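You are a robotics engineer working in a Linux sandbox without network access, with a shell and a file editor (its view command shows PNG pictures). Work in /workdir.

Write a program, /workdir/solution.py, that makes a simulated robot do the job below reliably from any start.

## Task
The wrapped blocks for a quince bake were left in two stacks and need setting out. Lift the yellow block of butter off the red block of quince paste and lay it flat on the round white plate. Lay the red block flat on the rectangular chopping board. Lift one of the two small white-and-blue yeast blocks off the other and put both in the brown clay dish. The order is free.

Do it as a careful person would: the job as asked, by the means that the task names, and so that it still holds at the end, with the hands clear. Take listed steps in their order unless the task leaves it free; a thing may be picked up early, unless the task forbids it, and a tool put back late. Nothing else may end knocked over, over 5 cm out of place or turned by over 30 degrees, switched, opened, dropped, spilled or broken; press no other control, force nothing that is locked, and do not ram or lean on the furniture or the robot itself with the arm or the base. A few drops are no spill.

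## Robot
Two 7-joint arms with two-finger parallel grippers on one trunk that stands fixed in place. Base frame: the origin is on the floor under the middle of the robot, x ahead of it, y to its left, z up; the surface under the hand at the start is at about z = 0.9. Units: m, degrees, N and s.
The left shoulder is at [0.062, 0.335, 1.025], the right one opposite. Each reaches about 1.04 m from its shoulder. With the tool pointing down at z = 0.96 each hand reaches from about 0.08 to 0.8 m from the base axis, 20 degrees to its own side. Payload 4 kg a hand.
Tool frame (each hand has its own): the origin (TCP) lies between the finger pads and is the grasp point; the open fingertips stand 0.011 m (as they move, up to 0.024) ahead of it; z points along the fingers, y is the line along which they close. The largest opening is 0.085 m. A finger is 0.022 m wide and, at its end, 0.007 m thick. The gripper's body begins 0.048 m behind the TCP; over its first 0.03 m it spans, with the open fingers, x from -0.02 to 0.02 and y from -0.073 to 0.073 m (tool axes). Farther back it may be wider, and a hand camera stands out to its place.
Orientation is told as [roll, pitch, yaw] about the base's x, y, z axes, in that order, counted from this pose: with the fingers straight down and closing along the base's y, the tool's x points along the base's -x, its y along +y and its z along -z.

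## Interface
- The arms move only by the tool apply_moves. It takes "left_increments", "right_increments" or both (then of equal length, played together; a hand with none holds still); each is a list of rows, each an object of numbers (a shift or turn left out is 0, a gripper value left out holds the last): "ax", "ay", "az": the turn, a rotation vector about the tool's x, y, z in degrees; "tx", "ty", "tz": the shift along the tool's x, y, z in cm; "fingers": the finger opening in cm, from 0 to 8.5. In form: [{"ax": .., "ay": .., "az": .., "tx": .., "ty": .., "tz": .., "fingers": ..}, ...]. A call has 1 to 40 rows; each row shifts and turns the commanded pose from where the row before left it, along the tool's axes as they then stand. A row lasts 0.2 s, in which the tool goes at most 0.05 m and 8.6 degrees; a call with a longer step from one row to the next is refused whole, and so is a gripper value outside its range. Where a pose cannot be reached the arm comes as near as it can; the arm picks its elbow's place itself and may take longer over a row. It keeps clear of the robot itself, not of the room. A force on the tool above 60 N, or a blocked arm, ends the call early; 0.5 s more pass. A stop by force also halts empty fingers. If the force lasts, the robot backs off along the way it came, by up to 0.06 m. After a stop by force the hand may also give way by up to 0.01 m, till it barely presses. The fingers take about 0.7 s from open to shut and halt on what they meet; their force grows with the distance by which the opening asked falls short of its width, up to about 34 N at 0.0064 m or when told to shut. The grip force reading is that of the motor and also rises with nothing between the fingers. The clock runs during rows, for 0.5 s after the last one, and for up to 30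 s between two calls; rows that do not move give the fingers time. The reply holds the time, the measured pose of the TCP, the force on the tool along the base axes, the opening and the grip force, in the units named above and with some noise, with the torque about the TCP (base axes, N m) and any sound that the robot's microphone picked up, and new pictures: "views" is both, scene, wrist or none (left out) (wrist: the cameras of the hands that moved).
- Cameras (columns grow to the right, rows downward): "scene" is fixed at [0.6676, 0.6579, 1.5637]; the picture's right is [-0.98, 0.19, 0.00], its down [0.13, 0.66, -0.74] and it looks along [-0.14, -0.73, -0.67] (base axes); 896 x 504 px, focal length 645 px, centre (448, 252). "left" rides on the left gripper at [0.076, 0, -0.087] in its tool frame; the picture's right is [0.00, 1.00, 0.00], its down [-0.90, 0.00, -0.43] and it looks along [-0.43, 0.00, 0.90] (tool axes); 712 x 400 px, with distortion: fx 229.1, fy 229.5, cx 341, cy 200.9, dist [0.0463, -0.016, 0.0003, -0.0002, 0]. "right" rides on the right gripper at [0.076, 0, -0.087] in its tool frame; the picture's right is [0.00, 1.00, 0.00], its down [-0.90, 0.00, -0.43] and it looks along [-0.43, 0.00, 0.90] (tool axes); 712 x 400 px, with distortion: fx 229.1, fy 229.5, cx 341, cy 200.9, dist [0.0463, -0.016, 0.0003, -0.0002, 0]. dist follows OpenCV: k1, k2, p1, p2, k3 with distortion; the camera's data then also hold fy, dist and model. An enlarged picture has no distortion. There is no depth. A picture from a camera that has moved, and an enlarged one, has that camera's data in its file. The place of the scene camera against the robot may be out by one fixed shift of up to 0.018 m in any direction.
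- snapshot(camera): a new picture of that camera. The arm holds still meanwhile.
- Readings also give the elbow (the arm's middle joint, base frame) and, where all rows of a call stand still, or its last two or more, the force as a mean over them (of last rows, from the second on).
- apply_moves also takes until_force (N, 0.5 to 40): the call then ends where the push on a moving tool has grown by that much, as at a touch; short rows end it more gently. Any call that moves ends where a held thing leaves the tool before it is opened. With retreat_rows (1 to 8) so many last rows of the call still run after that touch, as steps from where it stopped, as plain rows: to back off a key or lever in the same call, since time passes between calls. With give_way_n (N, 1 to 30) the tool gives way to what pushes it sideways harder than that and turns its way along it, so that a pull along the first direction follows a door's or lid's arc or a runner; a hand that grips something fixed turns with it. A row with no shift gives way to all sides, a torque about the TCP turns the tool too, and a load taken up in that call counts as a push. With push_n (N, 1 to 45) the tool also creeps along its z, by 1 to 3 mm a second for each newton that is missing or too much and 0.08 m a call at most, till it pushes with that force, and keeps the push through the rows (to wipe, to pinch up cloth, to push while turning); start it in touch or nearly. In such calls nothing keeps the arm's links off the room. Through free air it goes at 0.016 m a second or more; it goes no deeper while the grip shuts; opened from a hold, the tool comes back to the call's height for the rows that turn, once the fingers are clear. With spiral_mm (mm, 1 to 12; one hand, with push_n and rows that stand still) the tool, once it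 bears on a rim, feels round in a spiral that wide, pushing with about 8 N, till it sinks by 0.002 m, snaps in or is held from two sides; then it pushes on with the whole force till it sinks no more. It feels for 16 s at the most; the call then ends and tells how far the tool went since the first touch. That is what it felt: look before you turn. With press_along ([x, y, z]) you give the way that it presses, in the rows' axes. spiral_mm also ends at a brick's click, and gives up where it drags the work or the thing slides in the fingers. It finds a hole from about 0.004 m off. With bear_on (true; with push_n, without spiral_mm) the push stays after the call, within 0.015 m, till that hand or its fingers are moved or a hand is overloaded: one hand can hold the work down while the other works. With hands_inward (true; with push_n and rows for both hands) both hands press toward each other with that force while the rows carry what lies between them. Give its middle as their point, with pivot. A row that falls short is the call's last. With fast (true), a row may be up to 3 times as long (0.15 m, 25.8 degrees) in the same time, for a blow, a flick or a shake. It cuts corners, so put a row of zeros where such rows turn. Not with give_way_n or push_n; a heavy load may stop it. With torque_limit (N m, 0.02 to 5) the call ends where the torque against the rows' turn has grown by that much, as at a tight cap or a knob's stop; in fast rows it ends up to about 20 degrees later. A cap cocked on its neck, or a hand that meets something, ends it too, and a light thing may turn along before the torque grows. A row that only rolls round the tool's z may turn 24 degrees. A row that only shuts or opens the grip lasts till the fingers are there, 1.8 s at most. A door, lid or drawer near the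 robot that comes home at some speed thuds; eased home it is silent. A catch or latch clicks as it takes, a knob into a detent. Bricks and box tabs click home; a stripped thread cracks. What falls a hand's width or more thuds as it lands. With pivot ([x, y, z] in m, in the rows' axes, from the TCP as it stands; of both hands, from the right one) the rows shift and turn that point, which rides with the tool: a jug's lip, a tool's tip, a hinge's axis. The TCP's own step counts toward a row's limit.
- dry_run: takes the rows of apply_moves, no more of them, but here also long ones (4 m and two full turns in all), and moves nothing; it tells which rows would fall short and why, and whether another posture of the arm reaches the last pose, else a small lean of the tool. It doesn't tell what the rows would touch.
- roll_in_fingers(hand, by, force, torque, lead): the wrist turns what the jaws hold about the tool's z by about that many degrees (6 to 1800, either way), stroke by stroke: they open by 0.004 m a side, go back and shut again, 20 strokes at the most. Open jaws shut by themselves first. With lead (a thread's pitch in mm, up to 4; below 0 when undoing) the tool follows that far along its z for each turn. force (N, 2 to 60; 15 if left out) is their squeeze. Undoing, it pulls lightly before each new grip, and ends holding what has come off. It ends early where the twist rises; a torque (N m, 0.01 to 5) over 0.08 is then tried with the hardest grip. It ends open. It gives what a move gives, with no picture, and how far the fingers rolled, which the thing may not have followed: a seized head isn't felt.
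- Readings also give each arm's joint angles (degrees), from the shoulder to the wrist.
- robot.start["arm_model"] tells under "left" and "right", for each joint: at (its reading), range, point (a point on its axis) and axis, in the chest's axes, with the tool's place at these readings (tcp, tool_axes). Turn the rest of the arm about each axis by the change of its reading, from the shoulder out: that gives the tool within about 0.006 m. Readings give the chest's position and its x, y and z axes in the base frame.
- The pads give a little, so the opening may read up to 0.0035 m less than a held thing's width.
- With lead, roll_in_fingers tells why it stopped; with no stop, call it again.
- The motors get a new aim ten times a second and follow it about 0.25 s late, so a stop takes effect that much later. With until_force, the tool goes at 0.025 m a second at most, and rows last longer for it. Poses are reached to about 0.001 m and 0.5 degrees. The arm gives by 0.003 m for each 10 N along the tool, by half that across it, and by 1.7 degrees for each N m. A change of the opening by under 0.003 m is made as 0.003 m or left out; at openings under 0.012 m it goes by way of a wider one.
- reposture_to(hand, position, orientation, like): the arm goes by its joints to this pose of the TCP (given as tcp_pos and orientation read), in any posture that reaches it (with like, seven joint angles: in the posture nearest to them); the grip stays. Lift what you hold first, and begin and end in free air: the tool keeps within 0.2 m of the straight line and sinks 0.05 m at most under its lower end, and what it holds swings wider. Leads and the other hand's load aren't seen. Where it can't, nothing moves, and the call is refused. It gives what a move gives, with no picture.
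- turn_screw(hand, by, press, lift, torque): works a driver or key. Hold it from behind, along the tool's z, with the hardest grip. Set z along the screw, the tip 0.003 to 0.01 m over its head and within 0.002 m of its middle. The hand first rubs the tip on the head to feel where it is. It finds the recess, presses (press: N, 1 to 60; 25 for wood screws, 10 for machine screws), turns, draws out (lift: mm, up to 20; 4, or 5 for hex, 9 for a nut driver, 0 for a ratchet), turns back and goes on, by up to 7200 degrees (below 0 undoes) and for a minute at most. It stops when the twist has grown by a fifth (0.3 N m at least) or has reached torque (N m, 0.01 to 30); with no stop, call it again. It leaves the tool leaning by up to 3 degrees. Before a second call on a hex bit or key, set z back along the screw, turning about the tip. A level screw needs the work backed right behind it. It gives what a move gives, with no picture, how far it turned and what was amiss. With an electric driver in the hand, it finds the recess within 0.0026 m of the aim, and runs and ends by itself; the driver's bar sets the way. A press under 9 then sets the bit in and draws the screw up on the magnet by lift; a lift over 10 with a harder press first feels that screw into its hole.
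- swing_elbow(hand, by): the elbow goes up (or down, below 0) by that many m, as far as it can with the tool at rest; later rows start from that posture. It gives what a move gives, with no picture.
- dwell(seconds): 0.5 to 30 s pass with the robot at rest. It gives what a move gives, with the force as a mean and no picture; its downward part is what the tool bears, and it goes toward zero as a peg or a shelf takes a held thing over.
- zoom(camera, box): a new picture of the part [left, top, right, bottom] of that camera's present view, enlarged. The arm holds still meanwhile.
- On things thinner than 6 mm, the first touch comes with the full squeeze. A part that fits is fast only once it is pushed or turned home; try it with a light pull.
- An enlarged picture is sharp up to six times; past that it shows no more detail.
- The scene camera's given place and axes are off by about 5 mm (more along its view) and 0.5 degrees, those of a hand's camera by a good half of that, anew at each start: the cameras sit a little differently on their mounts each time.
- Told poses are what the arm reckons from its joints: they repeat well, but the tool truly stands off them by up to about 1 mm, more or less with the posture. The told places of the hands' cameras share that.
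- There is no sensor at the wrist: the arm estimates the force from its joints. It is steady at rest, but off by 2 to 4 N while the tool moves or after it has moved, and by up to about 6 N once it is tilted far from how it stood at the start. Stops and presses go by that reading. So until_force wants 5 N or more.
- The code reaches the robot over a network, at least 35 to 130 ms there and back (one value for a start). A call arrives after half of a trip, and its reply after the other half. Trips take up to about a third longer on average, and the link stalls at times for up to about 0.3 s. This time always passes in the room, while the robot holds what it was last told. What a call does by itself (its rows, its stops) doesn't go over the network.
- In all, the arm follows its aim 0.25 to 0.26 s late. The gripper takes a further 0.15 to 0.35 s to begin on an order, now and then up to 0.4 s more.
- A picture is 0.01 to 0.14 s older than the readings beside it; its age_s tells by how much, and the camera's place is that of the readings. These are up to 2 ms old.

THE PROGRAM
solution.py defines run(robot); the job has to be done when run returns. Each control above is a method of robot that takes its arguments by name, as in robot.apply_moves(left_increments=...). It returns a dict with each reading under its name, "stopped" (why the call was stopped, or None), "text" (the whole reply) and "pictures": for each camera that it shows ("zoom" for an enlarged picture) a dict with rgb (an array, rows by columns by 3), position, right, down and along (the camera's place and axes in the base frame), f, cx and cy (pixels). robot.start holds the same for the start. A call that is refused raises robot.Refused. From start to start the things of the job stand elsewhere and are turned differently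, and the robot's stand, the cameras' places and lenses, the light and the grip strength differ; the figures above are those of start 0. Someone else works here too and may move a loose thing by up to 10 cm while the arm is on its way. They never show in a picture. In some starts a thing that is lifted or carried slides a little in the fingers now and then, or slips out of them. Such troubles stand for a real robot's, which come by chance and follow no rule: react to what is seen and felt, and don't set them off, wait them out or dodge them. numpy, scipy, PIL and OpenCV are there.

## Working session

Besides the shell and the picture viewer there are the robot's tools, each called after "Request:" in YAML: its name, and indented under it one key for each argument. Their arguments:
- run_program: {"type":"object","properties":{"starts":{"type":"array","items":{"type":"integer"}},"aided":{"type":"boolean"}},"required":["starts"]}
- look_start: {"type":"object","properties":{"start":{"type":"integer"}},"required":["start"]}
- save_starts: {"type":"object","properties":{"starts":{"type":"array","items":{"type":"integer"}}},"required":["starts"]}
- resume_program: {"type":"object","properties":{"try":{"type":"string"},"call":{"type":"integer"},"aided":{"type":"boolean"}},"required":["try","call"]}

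Start 0 reads:
clock: 0.0
left_tcp_pos: [0.3341, 0.1734, 1.1852]
left_orientation: [0.0, 0.0, 0.0]
left_ft_force: [0.0, 0.0, 0.0]
left_moment: [0.0, 0.0, 0.0]
left_gripper_width: 0.0851
left_gripper_force: 0.1
left_joint angles: [19.2, 1.0, -10.6, 80.0, 0.2, 99.0, 150.3]
left_elbow: [0.068, 0.3331, 1.4459]
right_tcp_pos: [0.4253, -0.1743, 1.1505]
right_orientation: [0.0, 0.0, 0.0]
right_ft_force: [0.0, 0.0, 0.0]
right_moment: [0.0, 0.0, 0.0]
right_gripper_width: 0.0851
right_gripper_force: 0.0
right_joint angles: [-1.4, 14.1, -33.2, 73.5, 7.6, 94.6, 149.6]
right_elbow: [0.1589, -0.3391, 1.4339]
chest position: [0.0001, 0.0, 1.0249]
chest axes: [[1.0, -0.0002, 0.0], [0.0002, 1.0, 0.0], [0.0, 0.0, 1.0]]
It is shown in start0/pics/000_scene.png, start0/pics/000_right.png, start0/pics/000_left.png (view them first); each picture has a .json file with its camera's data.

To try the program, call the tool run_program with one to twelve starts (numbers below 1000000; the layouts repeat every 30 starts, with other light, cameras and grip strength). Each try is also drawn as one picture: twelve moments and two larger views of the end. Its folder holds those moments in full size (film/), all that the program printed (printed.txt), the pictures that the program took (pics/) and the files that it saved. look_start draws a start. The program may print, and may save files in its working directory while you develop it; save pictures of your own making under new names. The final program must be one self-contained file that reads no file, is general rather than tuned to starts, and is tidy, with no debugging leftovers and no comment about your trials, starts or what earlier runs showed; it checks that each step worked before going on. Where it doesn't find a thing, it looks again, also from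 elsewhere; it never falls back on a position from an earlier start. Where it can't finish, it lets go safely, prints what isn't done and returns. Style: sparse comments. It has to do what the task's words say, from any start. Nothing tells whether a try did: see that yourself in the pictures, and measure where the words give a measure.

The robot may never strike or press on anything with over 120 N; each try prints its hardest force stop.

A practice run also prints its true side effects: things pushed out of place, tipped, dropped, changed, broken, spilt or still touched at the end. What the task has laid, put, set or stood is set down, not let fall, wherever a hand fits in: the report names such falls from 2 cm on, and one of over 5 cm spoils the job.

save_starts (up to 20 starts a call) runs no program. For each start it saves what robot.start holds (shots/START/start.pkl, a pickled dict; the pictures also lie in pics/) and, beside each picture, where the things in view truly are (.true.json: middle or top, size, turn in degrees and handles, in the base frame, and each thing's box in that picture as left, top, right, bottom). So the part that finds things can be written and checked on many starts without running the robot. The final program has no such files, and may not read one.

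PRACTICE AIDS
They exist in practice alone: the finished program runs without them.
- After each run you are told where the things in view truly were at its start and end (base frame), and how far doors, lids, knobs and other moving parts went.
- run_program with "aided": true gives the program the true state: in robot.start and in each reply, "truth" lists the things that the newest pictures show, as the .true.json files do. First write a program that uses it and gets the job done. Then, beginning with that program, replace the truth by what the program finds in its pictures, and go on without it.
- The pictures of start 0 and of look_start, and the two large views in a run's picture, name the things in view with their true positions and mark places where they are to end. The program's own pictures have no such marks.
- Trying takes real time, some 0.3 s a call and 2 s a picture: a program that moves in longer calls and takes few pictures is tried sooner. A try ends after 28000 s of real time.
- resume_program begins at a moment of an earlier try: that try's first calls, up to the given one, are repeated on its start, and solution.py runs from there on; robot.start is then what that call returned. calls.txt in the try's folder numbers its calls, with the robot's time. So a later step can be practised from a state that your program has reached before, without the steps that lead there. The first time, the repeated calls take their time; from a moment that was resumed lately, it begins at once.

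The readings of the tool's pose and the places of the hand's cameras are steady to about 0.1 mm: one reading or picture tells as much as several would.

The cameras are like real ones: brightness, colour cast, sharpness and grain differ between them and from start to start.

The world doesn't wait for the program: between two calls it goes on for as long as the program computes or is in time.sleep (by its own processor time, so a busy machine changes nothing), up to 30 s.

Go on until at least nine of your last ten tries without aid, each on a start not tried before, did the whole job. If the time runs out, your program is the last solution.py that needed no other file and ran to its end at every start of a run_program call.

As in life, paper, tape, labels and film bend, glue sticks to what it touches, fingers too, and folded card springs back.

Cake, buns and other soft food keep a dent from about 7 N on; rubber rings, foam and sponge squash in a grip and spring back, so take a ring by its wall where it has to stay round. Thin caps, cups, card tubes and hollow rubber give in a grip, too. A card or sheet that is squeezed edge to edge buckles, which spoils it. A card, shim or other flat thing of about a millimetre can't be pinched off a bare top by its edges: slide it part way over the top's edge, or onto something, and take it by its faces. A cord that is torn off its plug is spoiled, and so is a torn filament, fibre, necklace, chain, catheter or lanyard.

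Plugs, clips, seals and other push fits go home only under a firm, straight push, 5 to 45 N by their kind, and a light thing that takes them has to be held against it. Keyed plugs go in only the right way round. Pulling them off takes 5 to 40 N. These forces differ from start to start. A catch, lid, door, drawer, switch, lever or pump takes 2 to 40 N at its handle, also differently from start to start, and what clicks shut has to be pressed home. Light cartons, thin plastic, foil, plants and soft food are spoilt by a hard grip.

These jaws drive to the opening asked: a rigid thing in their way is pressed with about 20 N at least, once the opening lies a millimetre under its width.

```bash
cd /workdir; ls -laR . | head -50; cat start0/pics/*.json; nproc; free -g; python3 -c "import numpy, scipy, cv2, PIL; print(numpy.__version__, scipy.__version__, cv2.__version__, PIL.__version__)"; python3 --version
```

```text
.:
total 16
drwxr-xr-x  4 agent agent 4096 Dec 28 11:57 .
drwxr-xr-x 22 root  root  4096 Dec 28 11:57 ..
drwxr-xr-x  2 agent agent 4096 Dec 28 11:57 pics
drwxr-xr-x  3 agent agent 4096 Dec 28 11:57 start0

./pics:
total 8
drwxr-xr-x 2 agent agent 4096 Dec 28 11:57 .
drwxr-xr-x 4 agent agent 4096 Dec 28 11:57 ..

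./start0:
total 12
drwxr-xr-x 3 agent agent 4096 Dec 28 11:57 .
drwxr-xr-x 4 agent agent 4096 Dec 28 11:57 ..
drwxr-xr-x 2 agent agent 4096 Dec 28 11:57 pics

./start0/pics:
total 1492
drwxr-xr-x 2 agent agent   4096 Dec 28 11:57 .
drwxr-xr-x 3 agent agent   4096 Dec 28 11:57 ..
-rw-r--r-- 1 agent agent    268 Jan  1  1970 000_left.json
-rw-r--r-- 1 agent agent 423569 Jan  1  1970 000_left.png
-rw-r--r-- 1 agent agent    274 Jan  1  1970 000_right.json
-rw-r--r-- 1 agent agent 410842 Jan  1  1970 000_right.png
-rw-r--r-- 1 agent agent    192 Jan  1  1970 000_scene.json
-rw-r--r-- 1 agent agent 666871 Jan  1  1970 000_scene.png
{"position": [0.2574, 0.1738, 1.2712], "right": [0.0005, 1.0, 0.0013], "down": [0.903, -0.001, 0.4296], "along": [0.4296, 0.001, -0.903], "f": 229.1, "cx": 341.0, "cy": 200.9, "fy": 229.5, "dist": [0.0463, -0.016, 0.0003, -0.0002, 0], "model": "radial", "age_s": 0.02}{"position": [0.3483, -0.1748, 1.2372], "right": [0.0008, 1.0, 0.0012], "down": [0.9031, -0.0013, 0.4294], "along": [0.4294, 0.0008, -0.9031], "f": 229.1, "cx": 341.0, "cy": 200.9, "fy": 229.5, "dist": [0.0463, -0.016, 0.0003, -0.0002, 0], "model": "radial", "age_s": 0.027}{"position": [0.6676, 0.6579, 1.5637], "right": [-0.9811, 0.1933, 0.0], "down": [0.13, 0.66, -0.7399], "along": [-0.143, -0.726, -0.6727], "f": 645.3, "cx": 448.0, "cy": 252.0, "age_s": 0.073}2
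               total        used        free      shared  buff/cache   available
Mem:               3           0           3           0           0           3
Swap:              0           0           0
2.3.5 1.16.1 4.12.0 12.3.0
Python 3.13.15
```

View /workdir/start0/pics/000_scene.png

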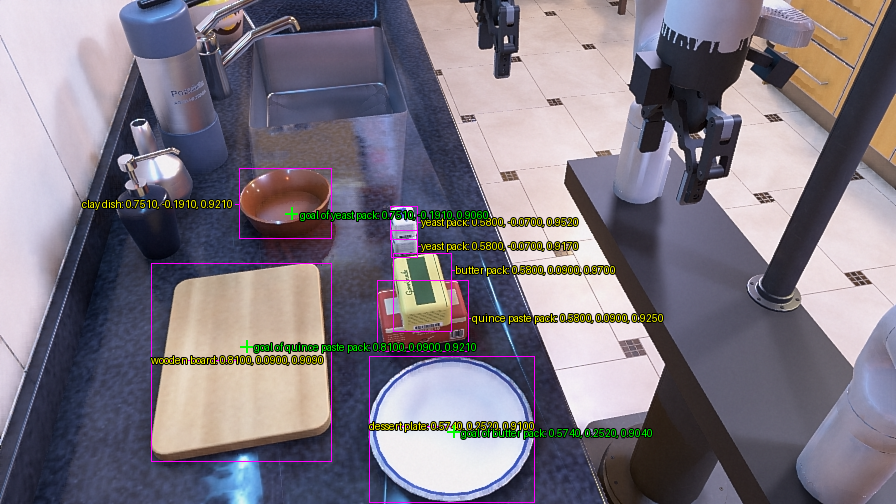

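View /workdir/start0/pics/000_right.png

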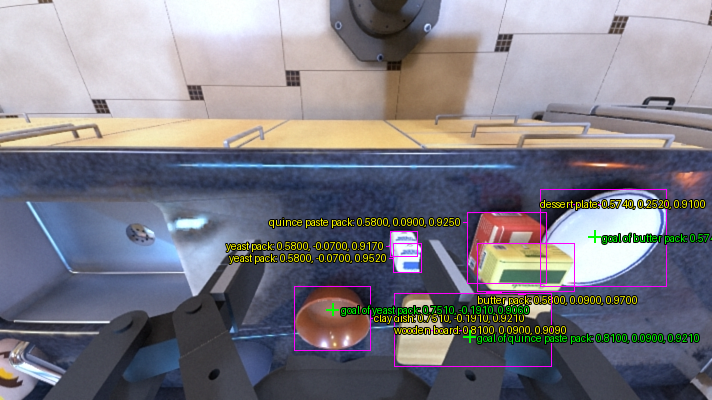

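View /workdir/start0/pics/000_left.png

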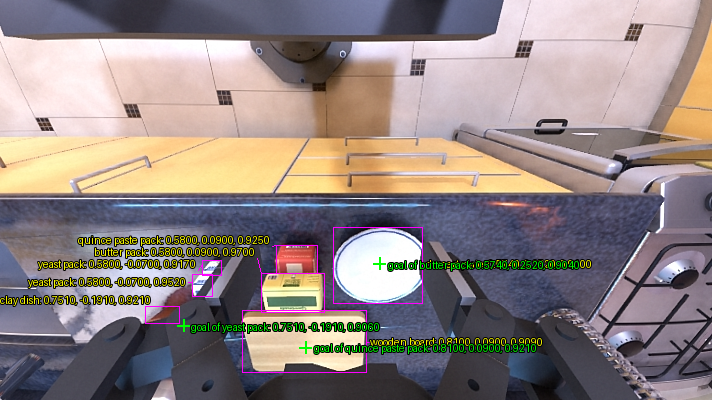

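Request:
save_starts:
  starts: [0,1,2,3,4,5,6,7,8,9,10,11,12,13,14,15,16,17,18,19]

```text
shots/0: start.pkl, pics/000_scene.true.json, pics/000_right.true.json, pics/000_left.true.json
shots/1: start.pkl, pics/000_scene.true.json, pics/000_right.true.json, pics/000_left.true.json
shots/2: start.pkl, pics/000_scene.true.json, pics/000_right.true.json, pics/000_left.true.json
shots/3: start.pkl, pics/000_scene.true.json, pics/000_right.true.json, pics/000_left.true.json
shots/4: start.pkl, pics/000_scene.true.json, pics/000_right.true.json, pics/000_left.true.json
shots/5: start.pkl, pics/000_scene.true.json, pics/000_right.true.json, pics/000_left.true.json
shots/6: start.pkl, pics/000_scene.true.json, pics/000_right.true.json, pics/000_left.true.json
shots/7: start.pkl, pics/000_scene.true.json, pics/000_right.true.json, pics/000_left.true.json
shots/8: start.pkl, pics/000_scene.true.json, pics/000_right.true.json, pics/000_left.true.json
shots/9: start.pkl, pics/000_scene.true.json, pics/000_right.true.json, pics/000_left.true.json
shots/10: start.pkl, pics/000_scene.true.json, pics/000_right.true.json, pics/000_left.true.json
shots/11: start.pkl, pics/000_scene.true.json, pics/000_right.true.json, pics/000_left.true.json
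shots/12: start.pkl, pics/000_scene.true.json, pics/000_right.true.json, pics/000_left.true.json
shots/13: start.pkl, pics/000_scene.true.json, pics/000_right.true.json, pics/000_left.true.json
shots/14: start.pkl, pics/000_scene.true.json, pics/000_right.true.json, pics/000_left.true.json
shots/15: start.pkl, pics/000_scene.true.json, pics/000_right.true.json, pics/000_left.true.json
shots/16: start.pkl, pics/000_scene.true.json, pics/000_right.true.json, pics/000_left.true.json
shots/17: start.pkl, pics/000_scene.true.json, pics/000_right.true.json, pics/000_left.true.json
shots/18: start.pkl, pics/000_scene.true.json, pics/000_right.true.json, pics/000_left.true.json
shots/19: start.pkl, pics/000_scene.true.json, pics/000_right.true.json, pics/000_left.true.json
```

```bash
cd /workdir; ls shots/0 shots/0/pics; cat shots/0/pics/000_scene.true.json; echo; python3 -c "
import pickle
s=pickle.load(open('shots/0/start.pkl','rb'))
for k,v in s.items():
    if k=='pictures':
        for c,p in v.items(): print(c,{a:(b if a!='rgb' else b.shape) for a,b in p.items()})
    else: print(k,repr(v))
"
```

```text
shots/0:
pics
start.pkl

shots/0/pics:
000_left.json
000_left.png
000_left.true.json
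000_right.json
000_right.png
000_right.true.json
000_scene.json
000_scene.png
000_scene.true.json
{"time_s": 0.0, "things": [{"name": "butter pack", "centre": [0.58, 0.09, 0.97], "size": [0.1, 0.06, 0.04], "yaw": -90.0, "tilt": 0, "foot_top_z": [0.95, 0.99], "box": [393, 253, 451, 331]}, {"name": "dessert plate", "top": [0.574, 0.252, 0.904], "size": [0.093, 0.093], "yaw": 0.0}, {"name": "quince paste pack", "centre": [0.58, 0.09, 0.925], "size": [0.11, 0.07, 0.05], "yaw": 0.0, "tilt": 0, "foot_top_z": [0.9, 0.95], "box": [377, 280, 468, 351]}, {"name": "wooden board", "centre": [0.81, 0.09, 0.909], "size": [0.28, 0.2, 0.018], "yaw": -90.0, "tilt": 0, "foot_top_z": [0.9, 0.918], "box": [151, 263, 331, 461]}, {"name": "yeast pack", "centre": [0.58, -0.07, 0.952], "size": [0.04, 0.035, 0.035], "yaw": -90.0, "tilt": 0, "foot_top_z": [0.935, 0.97], "box": [390, 206, 417, 239]}, {"name": "clay dish", "top": [0.751, -0.191, 0.906], "size": [0.085, 0.085], "yaw": 156.0}, {"name": "yeast pack", "centre": [0.58, -0.07, 0.917], "size": [0.04, 0.035, 0.035], "yaw": -90.0, "tilt": 0, "foot_top_z": [0.9, 0.935], "box": [391, 230, 417, 257]}, {"name": "dessert plate", "centre": [0.574, 0.252, 0.91], "size": [0.19, 0.19, 0.02], "yaw": 0.0, "tilt": 0, "foot_top_z": [0.9, 0.92], "box": [369, 356, 534, 502]}, {"name": "clay dish", "centre": [0.751, -0.191, 0.921], "size": [0.144, 0.144, 0.042], "yaw": 156.0, "tilt": 0, "foot_top_z": [0.9, 0.942], "box": [239, 168, 331, 238]}]}
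stopped None
text 'clock: 0.0\nleft_tcp_pos: [0.3341, 0.1734, 1.1852]\nleft_orientation: [0.0, 0.0, 0.0]\nleft_ft_force: [0.0, 0.0, 0.0]\nleft_moment: [0.0, 0.0, 0.0]\nleft_gripper_width: 0.0851\nleft_gripper_force: 0.1\nleft_joint angles: [19.2, 1.0, -10.6, 80.0, 0.2, 99.0, 150.3]\nleft_elbow: [0.068, 0.3331, 1.4459]\nright_tcp_pos: [0.4253, -0.1743, 1.1505]\nright_orientation: [0.0, 0.0, 0.0]\nright_ft_force: [0.0, 0.0, 0.0]\nright_moment: [0.0, 0.0, 0.0]\nright_gripper_width: 0.0851\nright_gripper_force: 0.0\nright_joint angles: [-1.4, 14.1, -33.2, 73.5, 7.6, 94.6, 149.6]\nright_elbow: [0.1589, -0.3391, 1.4339]\nchest position: [0.0001, 0.0, 1.0249]\nchest axes: [[1.0, -0.0002, 0.0], [0.0002, 1.0, 0.0], [0.0, 0.0, 1.0]]'
clock 0.0
left_tcp_pos [0.3341, 0.1734, 1.1852]
left_orientation [0.0, 0.0, 0.0]
left_ft_force [0.0, 0.0, 0.0]
left_moment [0.0, 0.0, 0.0]
left_gripper_width 0.0851
left_gripper_force 0.1
left_joint angles [19.2, 1.0, -10.6, 80.0, 0.2, 99.0, 150.3]
left_elbow [0.068, 0.3331, 1.4459]
right_tcp_pos [0.4253, -0.1743, 1.1505]
right_orientation [0.0, 0.0, 0.0]
right_ft_force [0.0, 0.0, 0.0]
right_moment [0.0, 0.0, 0.0]
right_gripper_width 0.0851
right_gripper_force 0.0
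right_joint angles [-1.4, 14.1, -33.2, 73.5, 7.6, 94.6, 149.6]
right_elbow [0.1589, -0.3391, 1.4339]
chest position [0.0001, 0.0, 1.0249]
chest axes [[1.0, -0.0002, 0.0], [0.0002, 1.0, 0.0], [0.0, 0.0, 1.0]]
scene {'position': array([0.6676, 0.6579, 1.5637]), 'right': array([-0.9811,  0.1933,  0.    ]), 'down': array([ 0.13  ,  0.66  , -0.7399]), 'along': array([-0.143 , -0.726 , -0.6727]), 'f': 645.3, 'cx': 448.0, 'cy': 252.0, 'age_s': 0.073, 'rgb': (504, 896, 3)}
right {'position': array([ 0.3483, -0.1748,  1.2372]), 'right': array([8.0e-04, 1.0e+00, 1.2e-03]), 'down': array([ 0.9031, -0.0013,  0.4294]), 'along': array([ 4.294e-01,  8.000e-04, -9.031e-01]), 'f': 229.1, 'cx': 341.0, 'cy': 200.9, 'fy': 229.5, 'dist': array([ 0.0463, -0.016 ,  0.0003, -0.0002,  0.    ]), 'model': 'radial', 'age_s': 0.027, 'rgb': (400, 712, 3)}
left {'position': array([0.2574, 0.1738, 1.2712]), 'right': array([5.0e-04, 1.0e+00, 1.3e-03]), 'down': array([ 0.903 , -0.001 ,  0.4296]), 'along': array([ 0.4296,  0.001 , -0.903 ]), 'f': 229.1, 'cx': 341.0, 'cy': 200.9, 'fy': 229.5, 'dist': array([ 0.0463, -0.016 ,  0.0003, -0.0002,  0.    ]), 'model': 'radial', 'age_s': 0.02, 'rgb': (400, 712, 3)}
arm_model {'left': {'at': [19.18, 1.01, -10.57, 80.02, 0.19, 98.98, 150.26], 'range': [[-175.0, 175.0], [-126.0, 126.0], [-175.0, 175.0], [2.0, 145.0], [-175.0, 175.0], [-117.0, 117.0], [-175.0, 175.0]], 'point': [[0.06, 0.33, -0.1284], [0.0618, 0.3351, 0.0], [0.0674, 0.3399, 0.2103], [0.0677, 0.3331, 0.4207], [0.2433, 0.2255, 0.4533], [0.3341, 0.1735, 0.4698], [0.334, 0.1733, 0.3024]], 'axis': [[0.0, 0.0, -1.0], [0.3286, 0.9445, 0.0], [0.0167, -0.0058, 0.9998], [0.4962, 0.8682, -0.0032], [0.8578, -0.4897, 0.1561], [0.4958, 0.8684, 0.0], [0.0, 0.0, -1.0]], 'slides': [False, False, False, False, False,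 False, False], 'tcp': [0.334, 0.1733, 0.1603], 'tool_axes': [[-1.0, -0.0003, 0.0], [-0.0003, 1.0, 0.0], [0.0, 0.0, -1.0]]}, 'right': {'at': [-1.35, 14.06, -33.2, 73.52, 7.65, 94.62, 149.58], 'range': [[-175.0, 175.0], [-126.0, 126.0], [-175.0, 175.0], [2.0, 145.0], [-175.0, 175.0], [-117.0, 117.0], [-175.0, 175.0]], 'point': [[0.06, -0.33, -0.1284], [0.0599, -0.3354, 0.0], [0.1108, -0.343, 0.2041], [0.1586, -0.3387, 0.409], [0.3345, -0.2281, 0.4266], [0.4255, -0.1745, 0.4351], [0.4253, -0.1743, 0.2677]], 'axis': [[0.0, 0.0, 1.0], [0.0236, 0.9997, 0.0], [-0.2428, 0.0057, -0.9701], [-0.5113, 0.8491, 0.133], [-0.8594, -0.5049, -0.0803], [-0.5066, 0.8622, 0.0003], [0.0003, -0.0002, 1.0]], 'slides': [False, False, False, False, False, False, False], 'tcp': [0.4253, -0.1742, 0.1256], 'tool_axes': [[-1.0, -0.0002, 0.0003], [-0.0002, 1.0, 0.0002], [-0.0003, 0.0002, -1.0]]}}
```

```bash
cd /workdir; cat > show.py <<'E'
import json,pickle,sys,numpy as np
for i in range(20):
    s=pickle.load(open(f'shots/{i}/start.pkl','rb'))
    print('==',i,'L',s['left_tcp_pos'],s['left_orientation'],'R',s['right_tcp_pos'],s['right_orientation'],'chest',s['chest position'],'cam',s['pictures']['scene']['position'],s['pictures']['scene']['along'],s['pictures']['scene']['f'])
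    seen={}
    for c in ['scene','left','right']:
        for t in json.load(open(f'shots/{i}/pics/000_{c}.true.json'))['things']:
            if 'centre' in t: seen[(t['name'],tuple(t['centre']))]=t
    for k in sorted(seen):
        t=seen[k];print('   ',t['name'][:8],t['centre'],t['size'],t['yaw'])
E
python3 show.py
python3 -c "
from PIL import Image
for k in range(0,20,6):
    W=Image.new('RGB',(896*2,504*3))
    for j in range(6):
        if k+j<20: W.paste(Image.open(f'shots/{k+j}/pics/000_scene.png'),((j%2)*896,(j//2)*504))
    W.save(f'pics/m{k}.png')
"
```

```text
== 0 L [0.3341, 0.1734, 1.1852] [0.0, 0.0, 0.0] R [0.4253, -0.1743, 1.1505] [0.0, 0.0, 0.0] chest [0.0001, 0.0, 1.0249] cam [0.6676 0.6579 1.5637] [-0.143  -0.726  -0.6727] 645.3
    butter p [0.58, 0.09, 0.97] [0.1, 0.06, 0.04] -90.0
    clay dis [0.751, -0.191, 0.921] [0.144, 0.144, 0.042] 156.0
    dessert  [0.574, 0.252, 0.91] [0.19, 0.19, 0.02] 0.0
    quince p [0.58, 0.09, 0.925] [0.11, 0.07, 0.05] 0.0
    wooden b [0.81, 0.09, 0.909] [0.28, 0.2, 0.018] -90.0
    yeast pa [0.58, -0.07, 0.917] [0.04, 0.035, 0.035] -90.0
    yeast pa [0.58, -0.07, 0.952] [0.04, 0.035, 0.035] -90.0
== 1 L [0.4449, 0.1149, 1.1061] [0.0, 0.0, -0.1] R [0.3408, -0.16, 1.2123] [0.2, -0.1, 0.0] chest [0.0, 0.0, 1.0249] cam [ 0.4591 -0.7734  1.5069] [-0.0399  0.8015 -0.5966] 518.7
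    butter p [0.419, -0.01, 0.97] [0.1, 0.06, 0.04] -90.0
    clay dis [0.484, -0.354, 0.921] [0.144, 0.144, 0.042] -83.0
    dessert  [0.49, 0.311, 0.91] [0.19, 0.19, 0.02] 104.0
    quince p [0.419, -0.01, 0.925] [0.11, 0.07, 0.05] 0.0Traceback (most recent call last):
  File "/workdir/show.py", line 10, in <module>
    t=seen[k];print('   ',t['name'][:8],t['centre'],t['size'],t['yaw'])
                                                    ~^^^^^^^^
KeyError: 'size'
```

View /workdir/pics/m0.png

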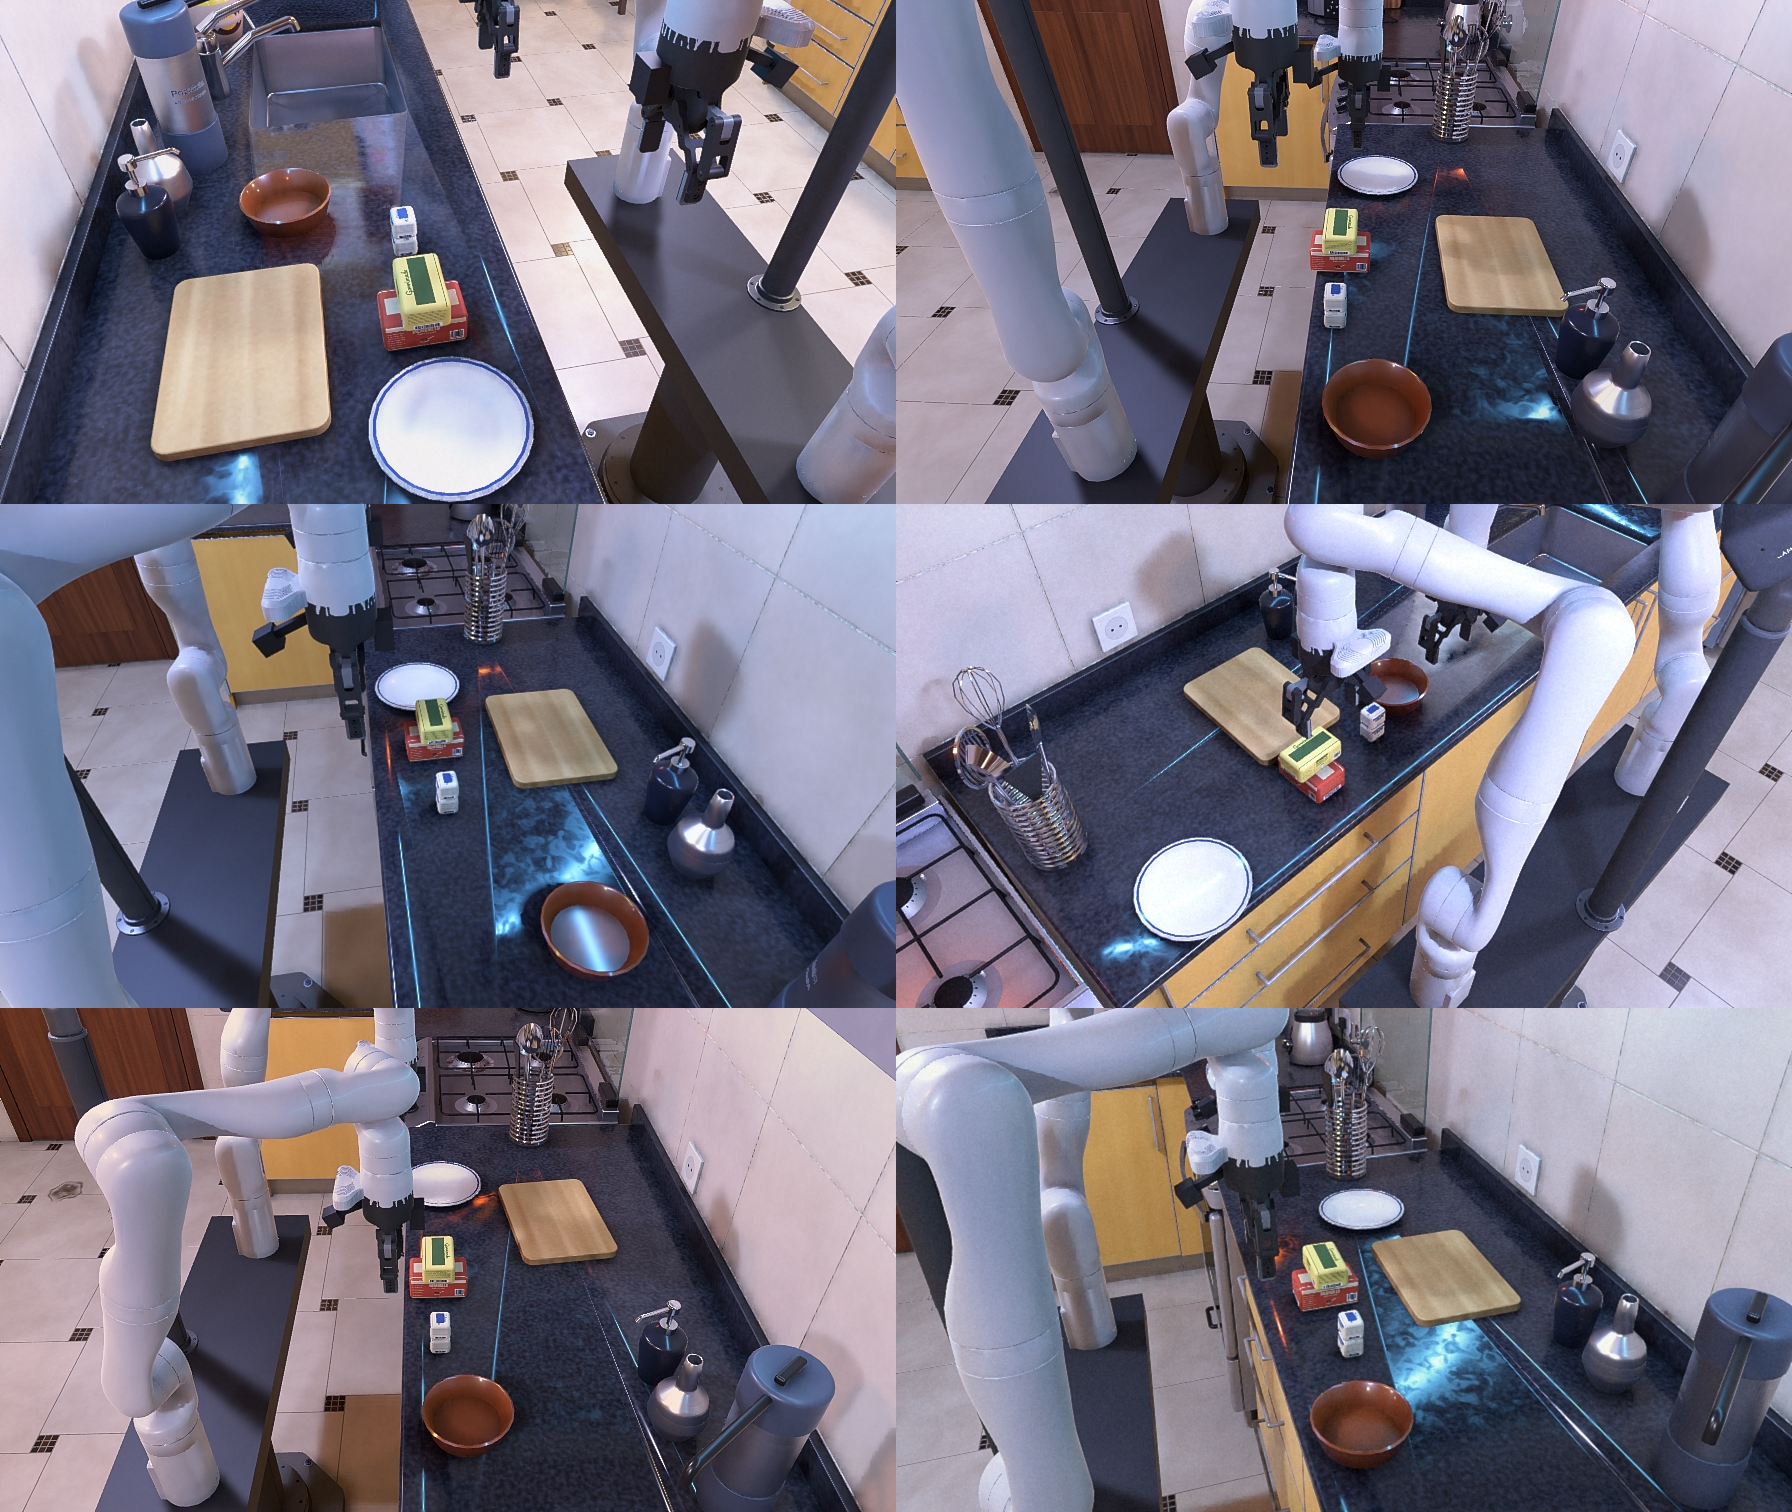

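```bash
cd /workdir; sed -i "s/print('   ',t\['name'\]\[:8\],t\['centre'\],t\['size'\],t\['yaw'\])/print('   ',t['name'][:8],t['centre'],t.get('size',t) if i==0 or 'size' not in t else '',t.get('yaw'),end=';')/" show.py; sed -i "s/print('==',i/print('\\\\n==',i/" show.py; python3 show.py
```

```text
== 0 L [0.3341, 0.1734, 1.1852] [0.0, 0.0, 0.0] R [0.4253, -0.1743, 1.1505] [0.0, 0.0, 0.0] chest [0.0001, 0.0, 1.0249] cam [0.6676 0.6579 1.5637] [-0.143  -0.726  -0.6727] 645.3
    butter p [0.58, 0.09, 0.97] [0.1, 0.06, 0.04] -90.0;    clay dis [0.751, -0.191, 0.921] [0.144, 0.144, 0.042] 156.0;    dessert  [0.574, 0.252, 0.91] [0.19, 0.19, 0.02] 0.0;    quince p [0.58, 0.09, 0.925] [0.11, 0.07, 0.05] 0.0;    wooden b [0.81, 0.09, 0.909] [0.28, 0.2, 0.018] -90.0;    yeast pa [0.58, -0.07, 0.917] [0.04, 0.035, 0.035] -90.0;    yeast pa [0.58, -0.07, 0.952] [0.04, 0.035, 0.035] -90.0;
== 1 L [0.4449, 0.1149, 1.1061] [0.0, 0.0, -0.1] R [0.3408, -0.16, 1.2123] [0.2, -0.1, 0.0] chest [0.0, 0.0, 1.0249] cam [ 0.4591 -0.7734  1.5069] [-0.0399  0.8015 -0.5966] 518.7
    butter p [0.419, -0.01, 0.97]  -90.0;    clay dis [0.484, -0.354, 0.921]  -83.0;    dessert  [0.49, 0.311, 0.91]  104.0;    quince p [0.419, -0.01, 0.925]  0.0;    wide top [0.609, 0.245, 0.734] {'name': 'wide top drawer', 'centre': [0.609, 0.245, 0.734], 'handles': [[0.382, 0.245, 0.752]], 'moves': 'slides', 'axis': [-1.0, 0.0, 0.0], 'now': 0.0, 'shut_open': [0.0, 0.4], 'box': [371, 143, 637, 159]} None;    wooden b [0.708, -0.002, 0.909]  -90.0;    yeast pa [0.419, -0.17, 0.917]  -90.0;    yeast pa [0.419, -0.17, 0.952]  -90.0;
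== 2 L [0.38, 0.2597, 1.1998] [-0.1, 0.0, -0.1] R [0.3687, -0.0748, 1.203] [0.0, 0.0, 0.0] chest [0.0002, 0.0, 1.0247] cam [ 0.407  -0.6268  1.5982] [ 0.121   0.7369 -0.6651] 532.6
    butter p [0.5, 0.186, 0.97]  -90.0;    clay dis [0.656, -0.259, 0.921]  -46.0;    dessert  [0.491, 0.393, 0.91]  155.0;    quince p [0.5, 0.186, 0.925]  0.0;    wooden b [0.73, 0.186, 0.909]  -90.0;    yeast pa [0.5, 0.026, 0.917]  -90.0;    yeast pa [0.5, 0.026, 0.952]  -90.0;
== 3 L [0.3383, 0.3116, 1.195] [0.0, 0.0, 0.0] R [0.3757, -0.0156, 1.1064] [0.1, 0.0, 0.0] chest [-0.0, -0.0, 1.0248] cam [-0.1742  0.789   1.8923] [ 0.4734 -0.466  -0.7474] 692.4
    butter p [0.45, 0.253, 0.97]  -90.0;    clay dis [0.497, -0.017, 0.921]  -1.0;    dessert  [0.409, 0.55, 0.91]  -92.0;    quince p [0.45, 0.253, 0.925]  0.0;    soap pum [0.804, 0.013, 1.054] {'name': 'soap pump', 'centre': [0.804, 0.013, 1.054], 'handles': [[0.814, 0.017, 1.065]], 'moves': 'slides', 'axis': [0.0, 0.0, -1.0], 'now': -0.0, 'shut_open': [0.0, 0.018]} None;    wooden b [0.664, 0.196, 0.909]  178.0;    yeast pa [0.45, 0.093, 0.917]  -90.0;    yeast pa [0.45, 0.093, 0.952]  -90.0;
== 4 L [0.4221, 0.1823, 1.1445] [0.0, 0.0, 0.0] R [0.4166, -0.1943, 1.1058] [0.0, 0.1, -0.1] chest [-0.0001, 0.0002, 1.0249] cam [ 0.4866 -1.021   1.8005] [ 0.0218  0.7744 -0.6323] 692.4
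    butter p [0.493, -0.01, 0.97]  -90.0;    clay dis [0.532, -0.343, 0.921]  41.0;    dessert  [0.506, 0.338, 0.91]  8.0;    quince p [0.493, -0.01, 0.925]  0.0;    soap pum [0.847, -0.25, 1.054] {'name': 'soap pump', 'centre': [0.847, -0.25, 1.054], 'handles': [[0.857, -0.246, 1.065]], 'moves': 'slides', 'axis': [0.0, 0.0, -1.0], 'now': -0.0, 'shut_open': [0.0, 0.018]} None;    wooden b [0.753, 0.198, 0.909]  -83.0;    yeast pa [0.493, -0.17, 0.917]  -90.0;    yeast pa [0.493, -0.17, 0.952]  -90.0;
== 5 L [0.4135, 0.2006, 1.1485] [0.0, 0.0, 0.0] R [0.3518, -0.1343, 1.1609] [0.2, 0.1, 0.0] chest [-0.0001, 0.0001, 1.0247] cam [ 0.2447 -0.9173  1.6347] [ 0.236   0.8153 -0.5288] 692.4
    butter p [0.5, 0.107, 0.97]  -90.0;    clay dis [0.46, -0.238, 0.921]  79.0;    dessert  [0.661, 0.397, 0.91]  135.0;    quince p [0.5, 0.107, 0.925]  0.0;    wooden b [0.73, 0.107, 0.909]  -90.0;    yeast pa [0.5, -0.053, 0.917]  -90.0;    yeast pa [0.5, -0.053, 0.952]  -90.0;
== 6 L [0.4025, 0.2226, 1.1491] [0.0, 0.0, 0.0] R [0.4279, -0.169, 1.1061] [0.0, -0.1, 0.0] chest [0.0001, 0.0002, 1.025] cam [0.4607 0.5922 1.7965] [ 0.0667 -0.4638 -0.8834] 509.5
    butter p [0.55, 0.083, 0.97]  -90.0;    clay dis [0.582, -0.293, 0.921]  30.0;    dessert  [0.538, 0.447, 0.91]  -168.0;    quince p [0.55, 0.083, 0.925]  0.0;    wooden b [0.78, 0.083, 0.909]  -90.0;    yeast pa [0.55, -0.077, 0.917]  -90.0;    yeast pa [0.55, -0.077, 0.952]  -90.0;
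== 7 L [0.3616, 0.2849, 1.1659] [0.2, 0.0, 0.0] R [0.3673, -0.0807, 1.1417] [0.0, 0.0, 0.0] chest [-0.0001, -0.0001, 1.0249] cam [ 0.3837 -0.4916  1.566 ] [ 0.1533  0.7417 -0.653 ] 633.1
    butter p [0.5, 0.171, 0.97]  -90.0;    clay dis [0.68, -0.101, 0.921]  -118.0;    dessert  [0.502, 0.339, 0.91]  -179.0;    quince p [0.5, 0.171, 0.925]  0.0;    wooden b [0.73, 0.171, 0.909]  -90.0;    yeast pa [0.5, 0.011, 0.917]  -90.0;    yeast pa [0.5, 0.011, 0.952]  -90.0;
== 8 L [0.3406, 0.1596, 1.1693] [0.0, 0.0, -0.1] R [0.3703, -0.0683, 1.1435] [0.0, 0.0, -0.1] chest [-0.0, -0.0002, 1.0247] cam [ 0.4755 -0.6421  1.6001] [ 0.0031  0.7383 -0.6745] 476.7
    butter p [0.5, 0.127, 0.97]  -90.0;    clay dis [0.65, -0.284, 0.921]  -81.0;    dessert  [0.491, 0.469, 0.91]  6.0;    quince p [0.5, 0.127, 0.925]  0.0;    wooden b [0.732, 0.088, 0.909]  -167.0;    yeast pa [0.5, -0.033, 0.917]  -90.0;    yeast pa [0.5, -0.033, 0.952]  -90.0;
== 9 L [0.4253, 0.1745, 1.1287] [0.0, 0.0, 0.0] R [0.439, -0.1368, 1.1384] [0.0, 0.0, 0.0] chest [-0.0001, 0.0001, 1.0247] cam [0.4178 0.8964 2.0239] [ 0.0811 -0.5743 -0.8146] 692.4
    butter p [0.55, 0.073, 0.97]  -90.0;    clay dis [0.71, -0.329, 0.921]  -176.0;    dessert  [0.523, 0.437, 0.91]  56.0;    quince p [0.55, 0.073, 0.925]  0.0;    wooden b [0.78, 0.073, 0.909]  -90.0;    yeast pa [0.55, -0.087, 0.917]  -90.0;    yeast pa [0.55, -0.087, 0.952]  -90.0;
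== 10 L [0.3136, 0.2083, 1.2166] [0.1, 0.0, 0.1] R [0.3716, -0.0594, 1.1664] [0.0, 0.0, 0.0] chest [-0.0001, -0.0001, 1.0249] cam [ 0.4948 -0.6819  1.5115] [ 0.0668  0.8024 -0.5931] 489.6
    butter p [0.55, 0.157, 0.97]  -90.0;    clay dis [0.505, -0.273, 0.921]  110.0;    quince p [0.55, 0.157, 0.925]  0.0;    wooden b [0.78, 0.157, 0.909]  -90.0;    yeast pa [0.55, -0.003, 0.917]  -90.0;    yeast pa [0.55, -0.003, 0.952]  -90.0;
== 11 L [0.3428, 0.1549, 1.1826] [0.0, 0.0, 0.0] R [0.4418, -0.1276, 1.1063] [0.0, 0.0, 0.0] chest [-0.0001, 0.0002, 1.0247] cam [0.4169 0.7485 1.5878] [-0.0039 -0.7098 -0.7044] 510.4
    butter p [0.45, 0.057, 0.97]  -90.0;    clay dis [0.468, -0.286, 0.921]  169.0;    dessert  [0.47, 0.392, 0.91]  -143.0;    oil crue [0.815, -0.287, 0.977]  -90.0;    quince p [0.45, 0.057, 0.925]  0.0;    soap dis [0.814, -0.179, 0.961]  -70.0;    soap pum [0.804, -0.183, 1.054] {'name': 'soap pump', 'centre': [0.804, -0.183, 1.054], 'handles': [[0.814, -0.179, 1.065]], 'moves': 'slides', 'axis': [0.0, 0.0, -1.0], 'now': -0.0, 'shut_open': [0.0, 0.018]} None;    wooden b [0.68, 0.057, 0.909]  -90.0;    yeast pa [0.45, -0.103, 0.917]  -90.0;    yeast pa [0.45, -0.103, 0.952]  -90.0;
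== 12 L [0.3532, 0.1294, 1.2055] [0.0, 0.0, -0.1] R [0.3307, -0.1792, 1.188] [0.0, 0.0, 0.0] chest [0.0001, 0.0002, 1.0249] cam [0.2733 0.6161 1.5918] [ 0.417  -0.6006 -0.6822] 577.6
    butter p [0.608, -0.01, 0.97]  -90.0;    dessert  [0.624, 0.318, 0.91]  129.0;    quince p [0.608, -0.01, 0.925]  0.0;    wooden b [0.838, -0.01, 0.909]  -90.0;    yeast pa [0.608, -0.17, 0.917]  -90.0;    yeast pa [0.608, -0.17, 0.952]  -90.0;
== 13 L [0.3476, 0.1438, 1.1809] [0.0, 0.0, 0.0] R [0.3585, -0.1138, 1.2014] [0.0, 0.0, 0.0] chest [0.0001, 0.0, 1.0249] cam [0.3925 0.5439 1.7413] [ 0.0686 -0.4891 -0.8695] 539.6
    butter p [0.46, 0.09, 0.97]  -90.0;    clay dis [0.459, -0.287, 0.921]  -54.0;    dessert  [0.548, 0.379, 0.91]  97.0;    quince p [0.46, 0.09, 0.925]  0.0;    wooden b [0.695, 0.068, 0.909]  -15.0;    yeast pa [0.46, -0.07, 0.917]  -90.0;    yeast pa [0.46, -0.07, 0.952]  -90.0;
== 14 L [0.3615, 0.2839, 1.1852] [0.0, 0.0, 0.0] R [0.3751, -0.0315, 1.2248] [0.0, 0.0, -0.1] chest [0.0, -0.0001, 1.0245] cam [0.4525 0.8435 1.5954] [-0.0496 -0.7114 -0.701 ] 558.9
    butter p [0.45, 0.191, 0.97]  -90.0;    clay dis [0.61, -0.14, 0.921]  -82.0;    dessert  [0.423, 0.461, 0.91]  -30.0;    nylon tu [0.607, 0.613, 1.035]  -179.0;    quince p [0.45, 0.191, 0.925]  0.0;    serving  [0.624, 0.582, 1.066]  -119.0;    wooden b [0.68, 0.191, 0.909]  -90.0;    yeast pa [0.45, 0.031, 0.917]  -90.0;    yeast pa [0.45, 0.031, 0.952]  -90.0;
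== 15 L [0.4252, 0.1747, 1.1061] [0.0, 0.0, 0.0] R [0.3235, -0.192, 1.1957] [0.0, 0.1, 0.0] chest [0.0002, 0.0, 1.0247] cam [ 0.5243 -0.8391  1.5277] [-0.0291  0.8014 -0.5974] 597.5
    butter p [0.446, -0.01, 0.97]  -90.0;    clay dis [0.56, -0.372, 0.921]  90.0;    dessert  [0.451, 0.323, 0.91]  -86.0;    quince p [0.446, -0.01, 0.925]  0.0;    serving  [0.674, 0.532, 1.066]  -119.0;    wide top [0.609, 0.245, 0.734] {'name': 'wide top drawer', 'centre': [0.609, 0.245, 0.734], 'handles': [[0.382, 0.245, 0.752]], 'moves': 'slides', 'axis': [-1.0, 0.0, 0.0], 'now': 0.0, 'shut_open': [0.0, 0.4], 'box': [383, 151, 652, 170]} None;    wooden b [0.74, 0.196, 0.909]  -128.0;    yeast pa [0.446, -0.17, 0.917]  -90.0;    yeast pa [0.446, -0.17, 0.952]  -90.0;
== 16 L [0.4053, 0.2167, 1.151] [0.0, 0.0, -0.1] R [0.3433, -0.1541, 1.1973] [0.0, 0.0, 0.0] chest [0.0, -0.0001, 1.0249] cam [ 0.1361 -0.7669  1.7143] [ 0.4031  0.7019 -0.5872] 692.4
    butter p [0.55, 0.08, 0.97]  -90.0;    clay dis [0.537, -0.198, 0.921]  79.0;    dessert  [0.718, 0.375, 0.91]  -112.0;    quince p [0.55, 0.08, 0.925]  0.0;    wooden b [0.761, 0.073, 0.909]  -90.0;    yeast pa [0.55, -0.08, 0.917]  -90.0;    yeast pa [0.55, -0.08, 0.952]  -90.0;
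== 17 L [0.3137, 0.2077, 1.2215] [0.0, 0.0, -0.1] R [0.3653, -0.0894, 1.1856] [0.0, 0.0, 0.0] chest [-0.0001, 0.0, 1.0248] cam [ 0.4064 -0.471   1.747 ] [ 0.1126  0.584  -0.8039] 457.5
    butter p [0.5, 0.203, 0.97]  -90.0;    clay dis [0.5, -0.259, 0.921]  23.0;    dessert  [0.472, 0.482, 0.91]  -131.0;    quince p [0.5, 0.203, 0.925]  0.0;    wooden b [0.708, 0.161, 0.909]  0.0;    yeast pa [0.5, 0.043, 0.917]  -90.0;    yeast pa [0.5, 0.043, 0.952]  -90.0;
== 18 L [0.413, 0.2021, 1.1056] [0.0, 0.0, 0.0] R [0.3499, -0.1384, 1.173] [0.0, 0.1, 0.0] chest [-0.0001, -0.0001, 1.0247] cam [ 0.421  -0.6796  1.5825] [ 0.1093  0.7684 -0.6306] 558.7
    butter p [0.5, 0.002, 0.97]  -90.0;    clay dis [0.694, -0.263, 0.921]  -131.0;    dessert  [0.623, 0.375, 0.91]  -80.0;    quince p [0.5, 0.002, 0.925]  0.0;    wide top [0.609, 0.295, 0.734] {'name': 'wide top drawer', 'centre': [0.609, 0.295, 0.734], 'handles': [[0.382, 0.295, 0.752]], 'moves': 'slides', 'axis': [-1.0, 0.0, 0.0], 'now': 0.0, 'shut_open': [0.0, 0.4], 'box': [384, 144, 672, 161]} None;    wooden b [0.68, 0.107, 0.909]  -88.0;    yeast pa [0.5, -0.158, 0.917]  -90.0;    yeast pa [0.5, -0.158, 0.952]  -90.0;
== 19 L [0.2897, 0.24, 1.236] [-0.1, 0.0, 0.0] R [0.4551, -0.0644, 1.1372] [0.0, 0.0, 0.0] chest [-0.0002, -0.0001, 1.0247] cam [ 0.7599 -0.5972  1.5027] [-0.2911  0.7318 -0.6162] 520.5
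    butter p [0.5, 0.227, 0.97]  -90.0;    clay dis [0.577, -0.232, 0.921]  84.0;    quince p [0.5, 0.227, 0.925]  0.0;    soap pum [0.854, -0.013, 1.054] {'name': 'soap pump', 'centre': [0.854, -0.013, 1.054], 'handles': [[0.864, -0.009, 1.065]], 'moves': 'slides', 'axis': [0.0, 0.0, -1.0], 'now': -0.0, 'shut_open': [0.0, 0.018]} None;    wooden b [0.71, 0.184, 0.909]  179.0;    yeast pa [0.5, 0.067, 0.917]  -90.0;    yeast pa [0.5, 0.067, 0.952]  -90.0;
```

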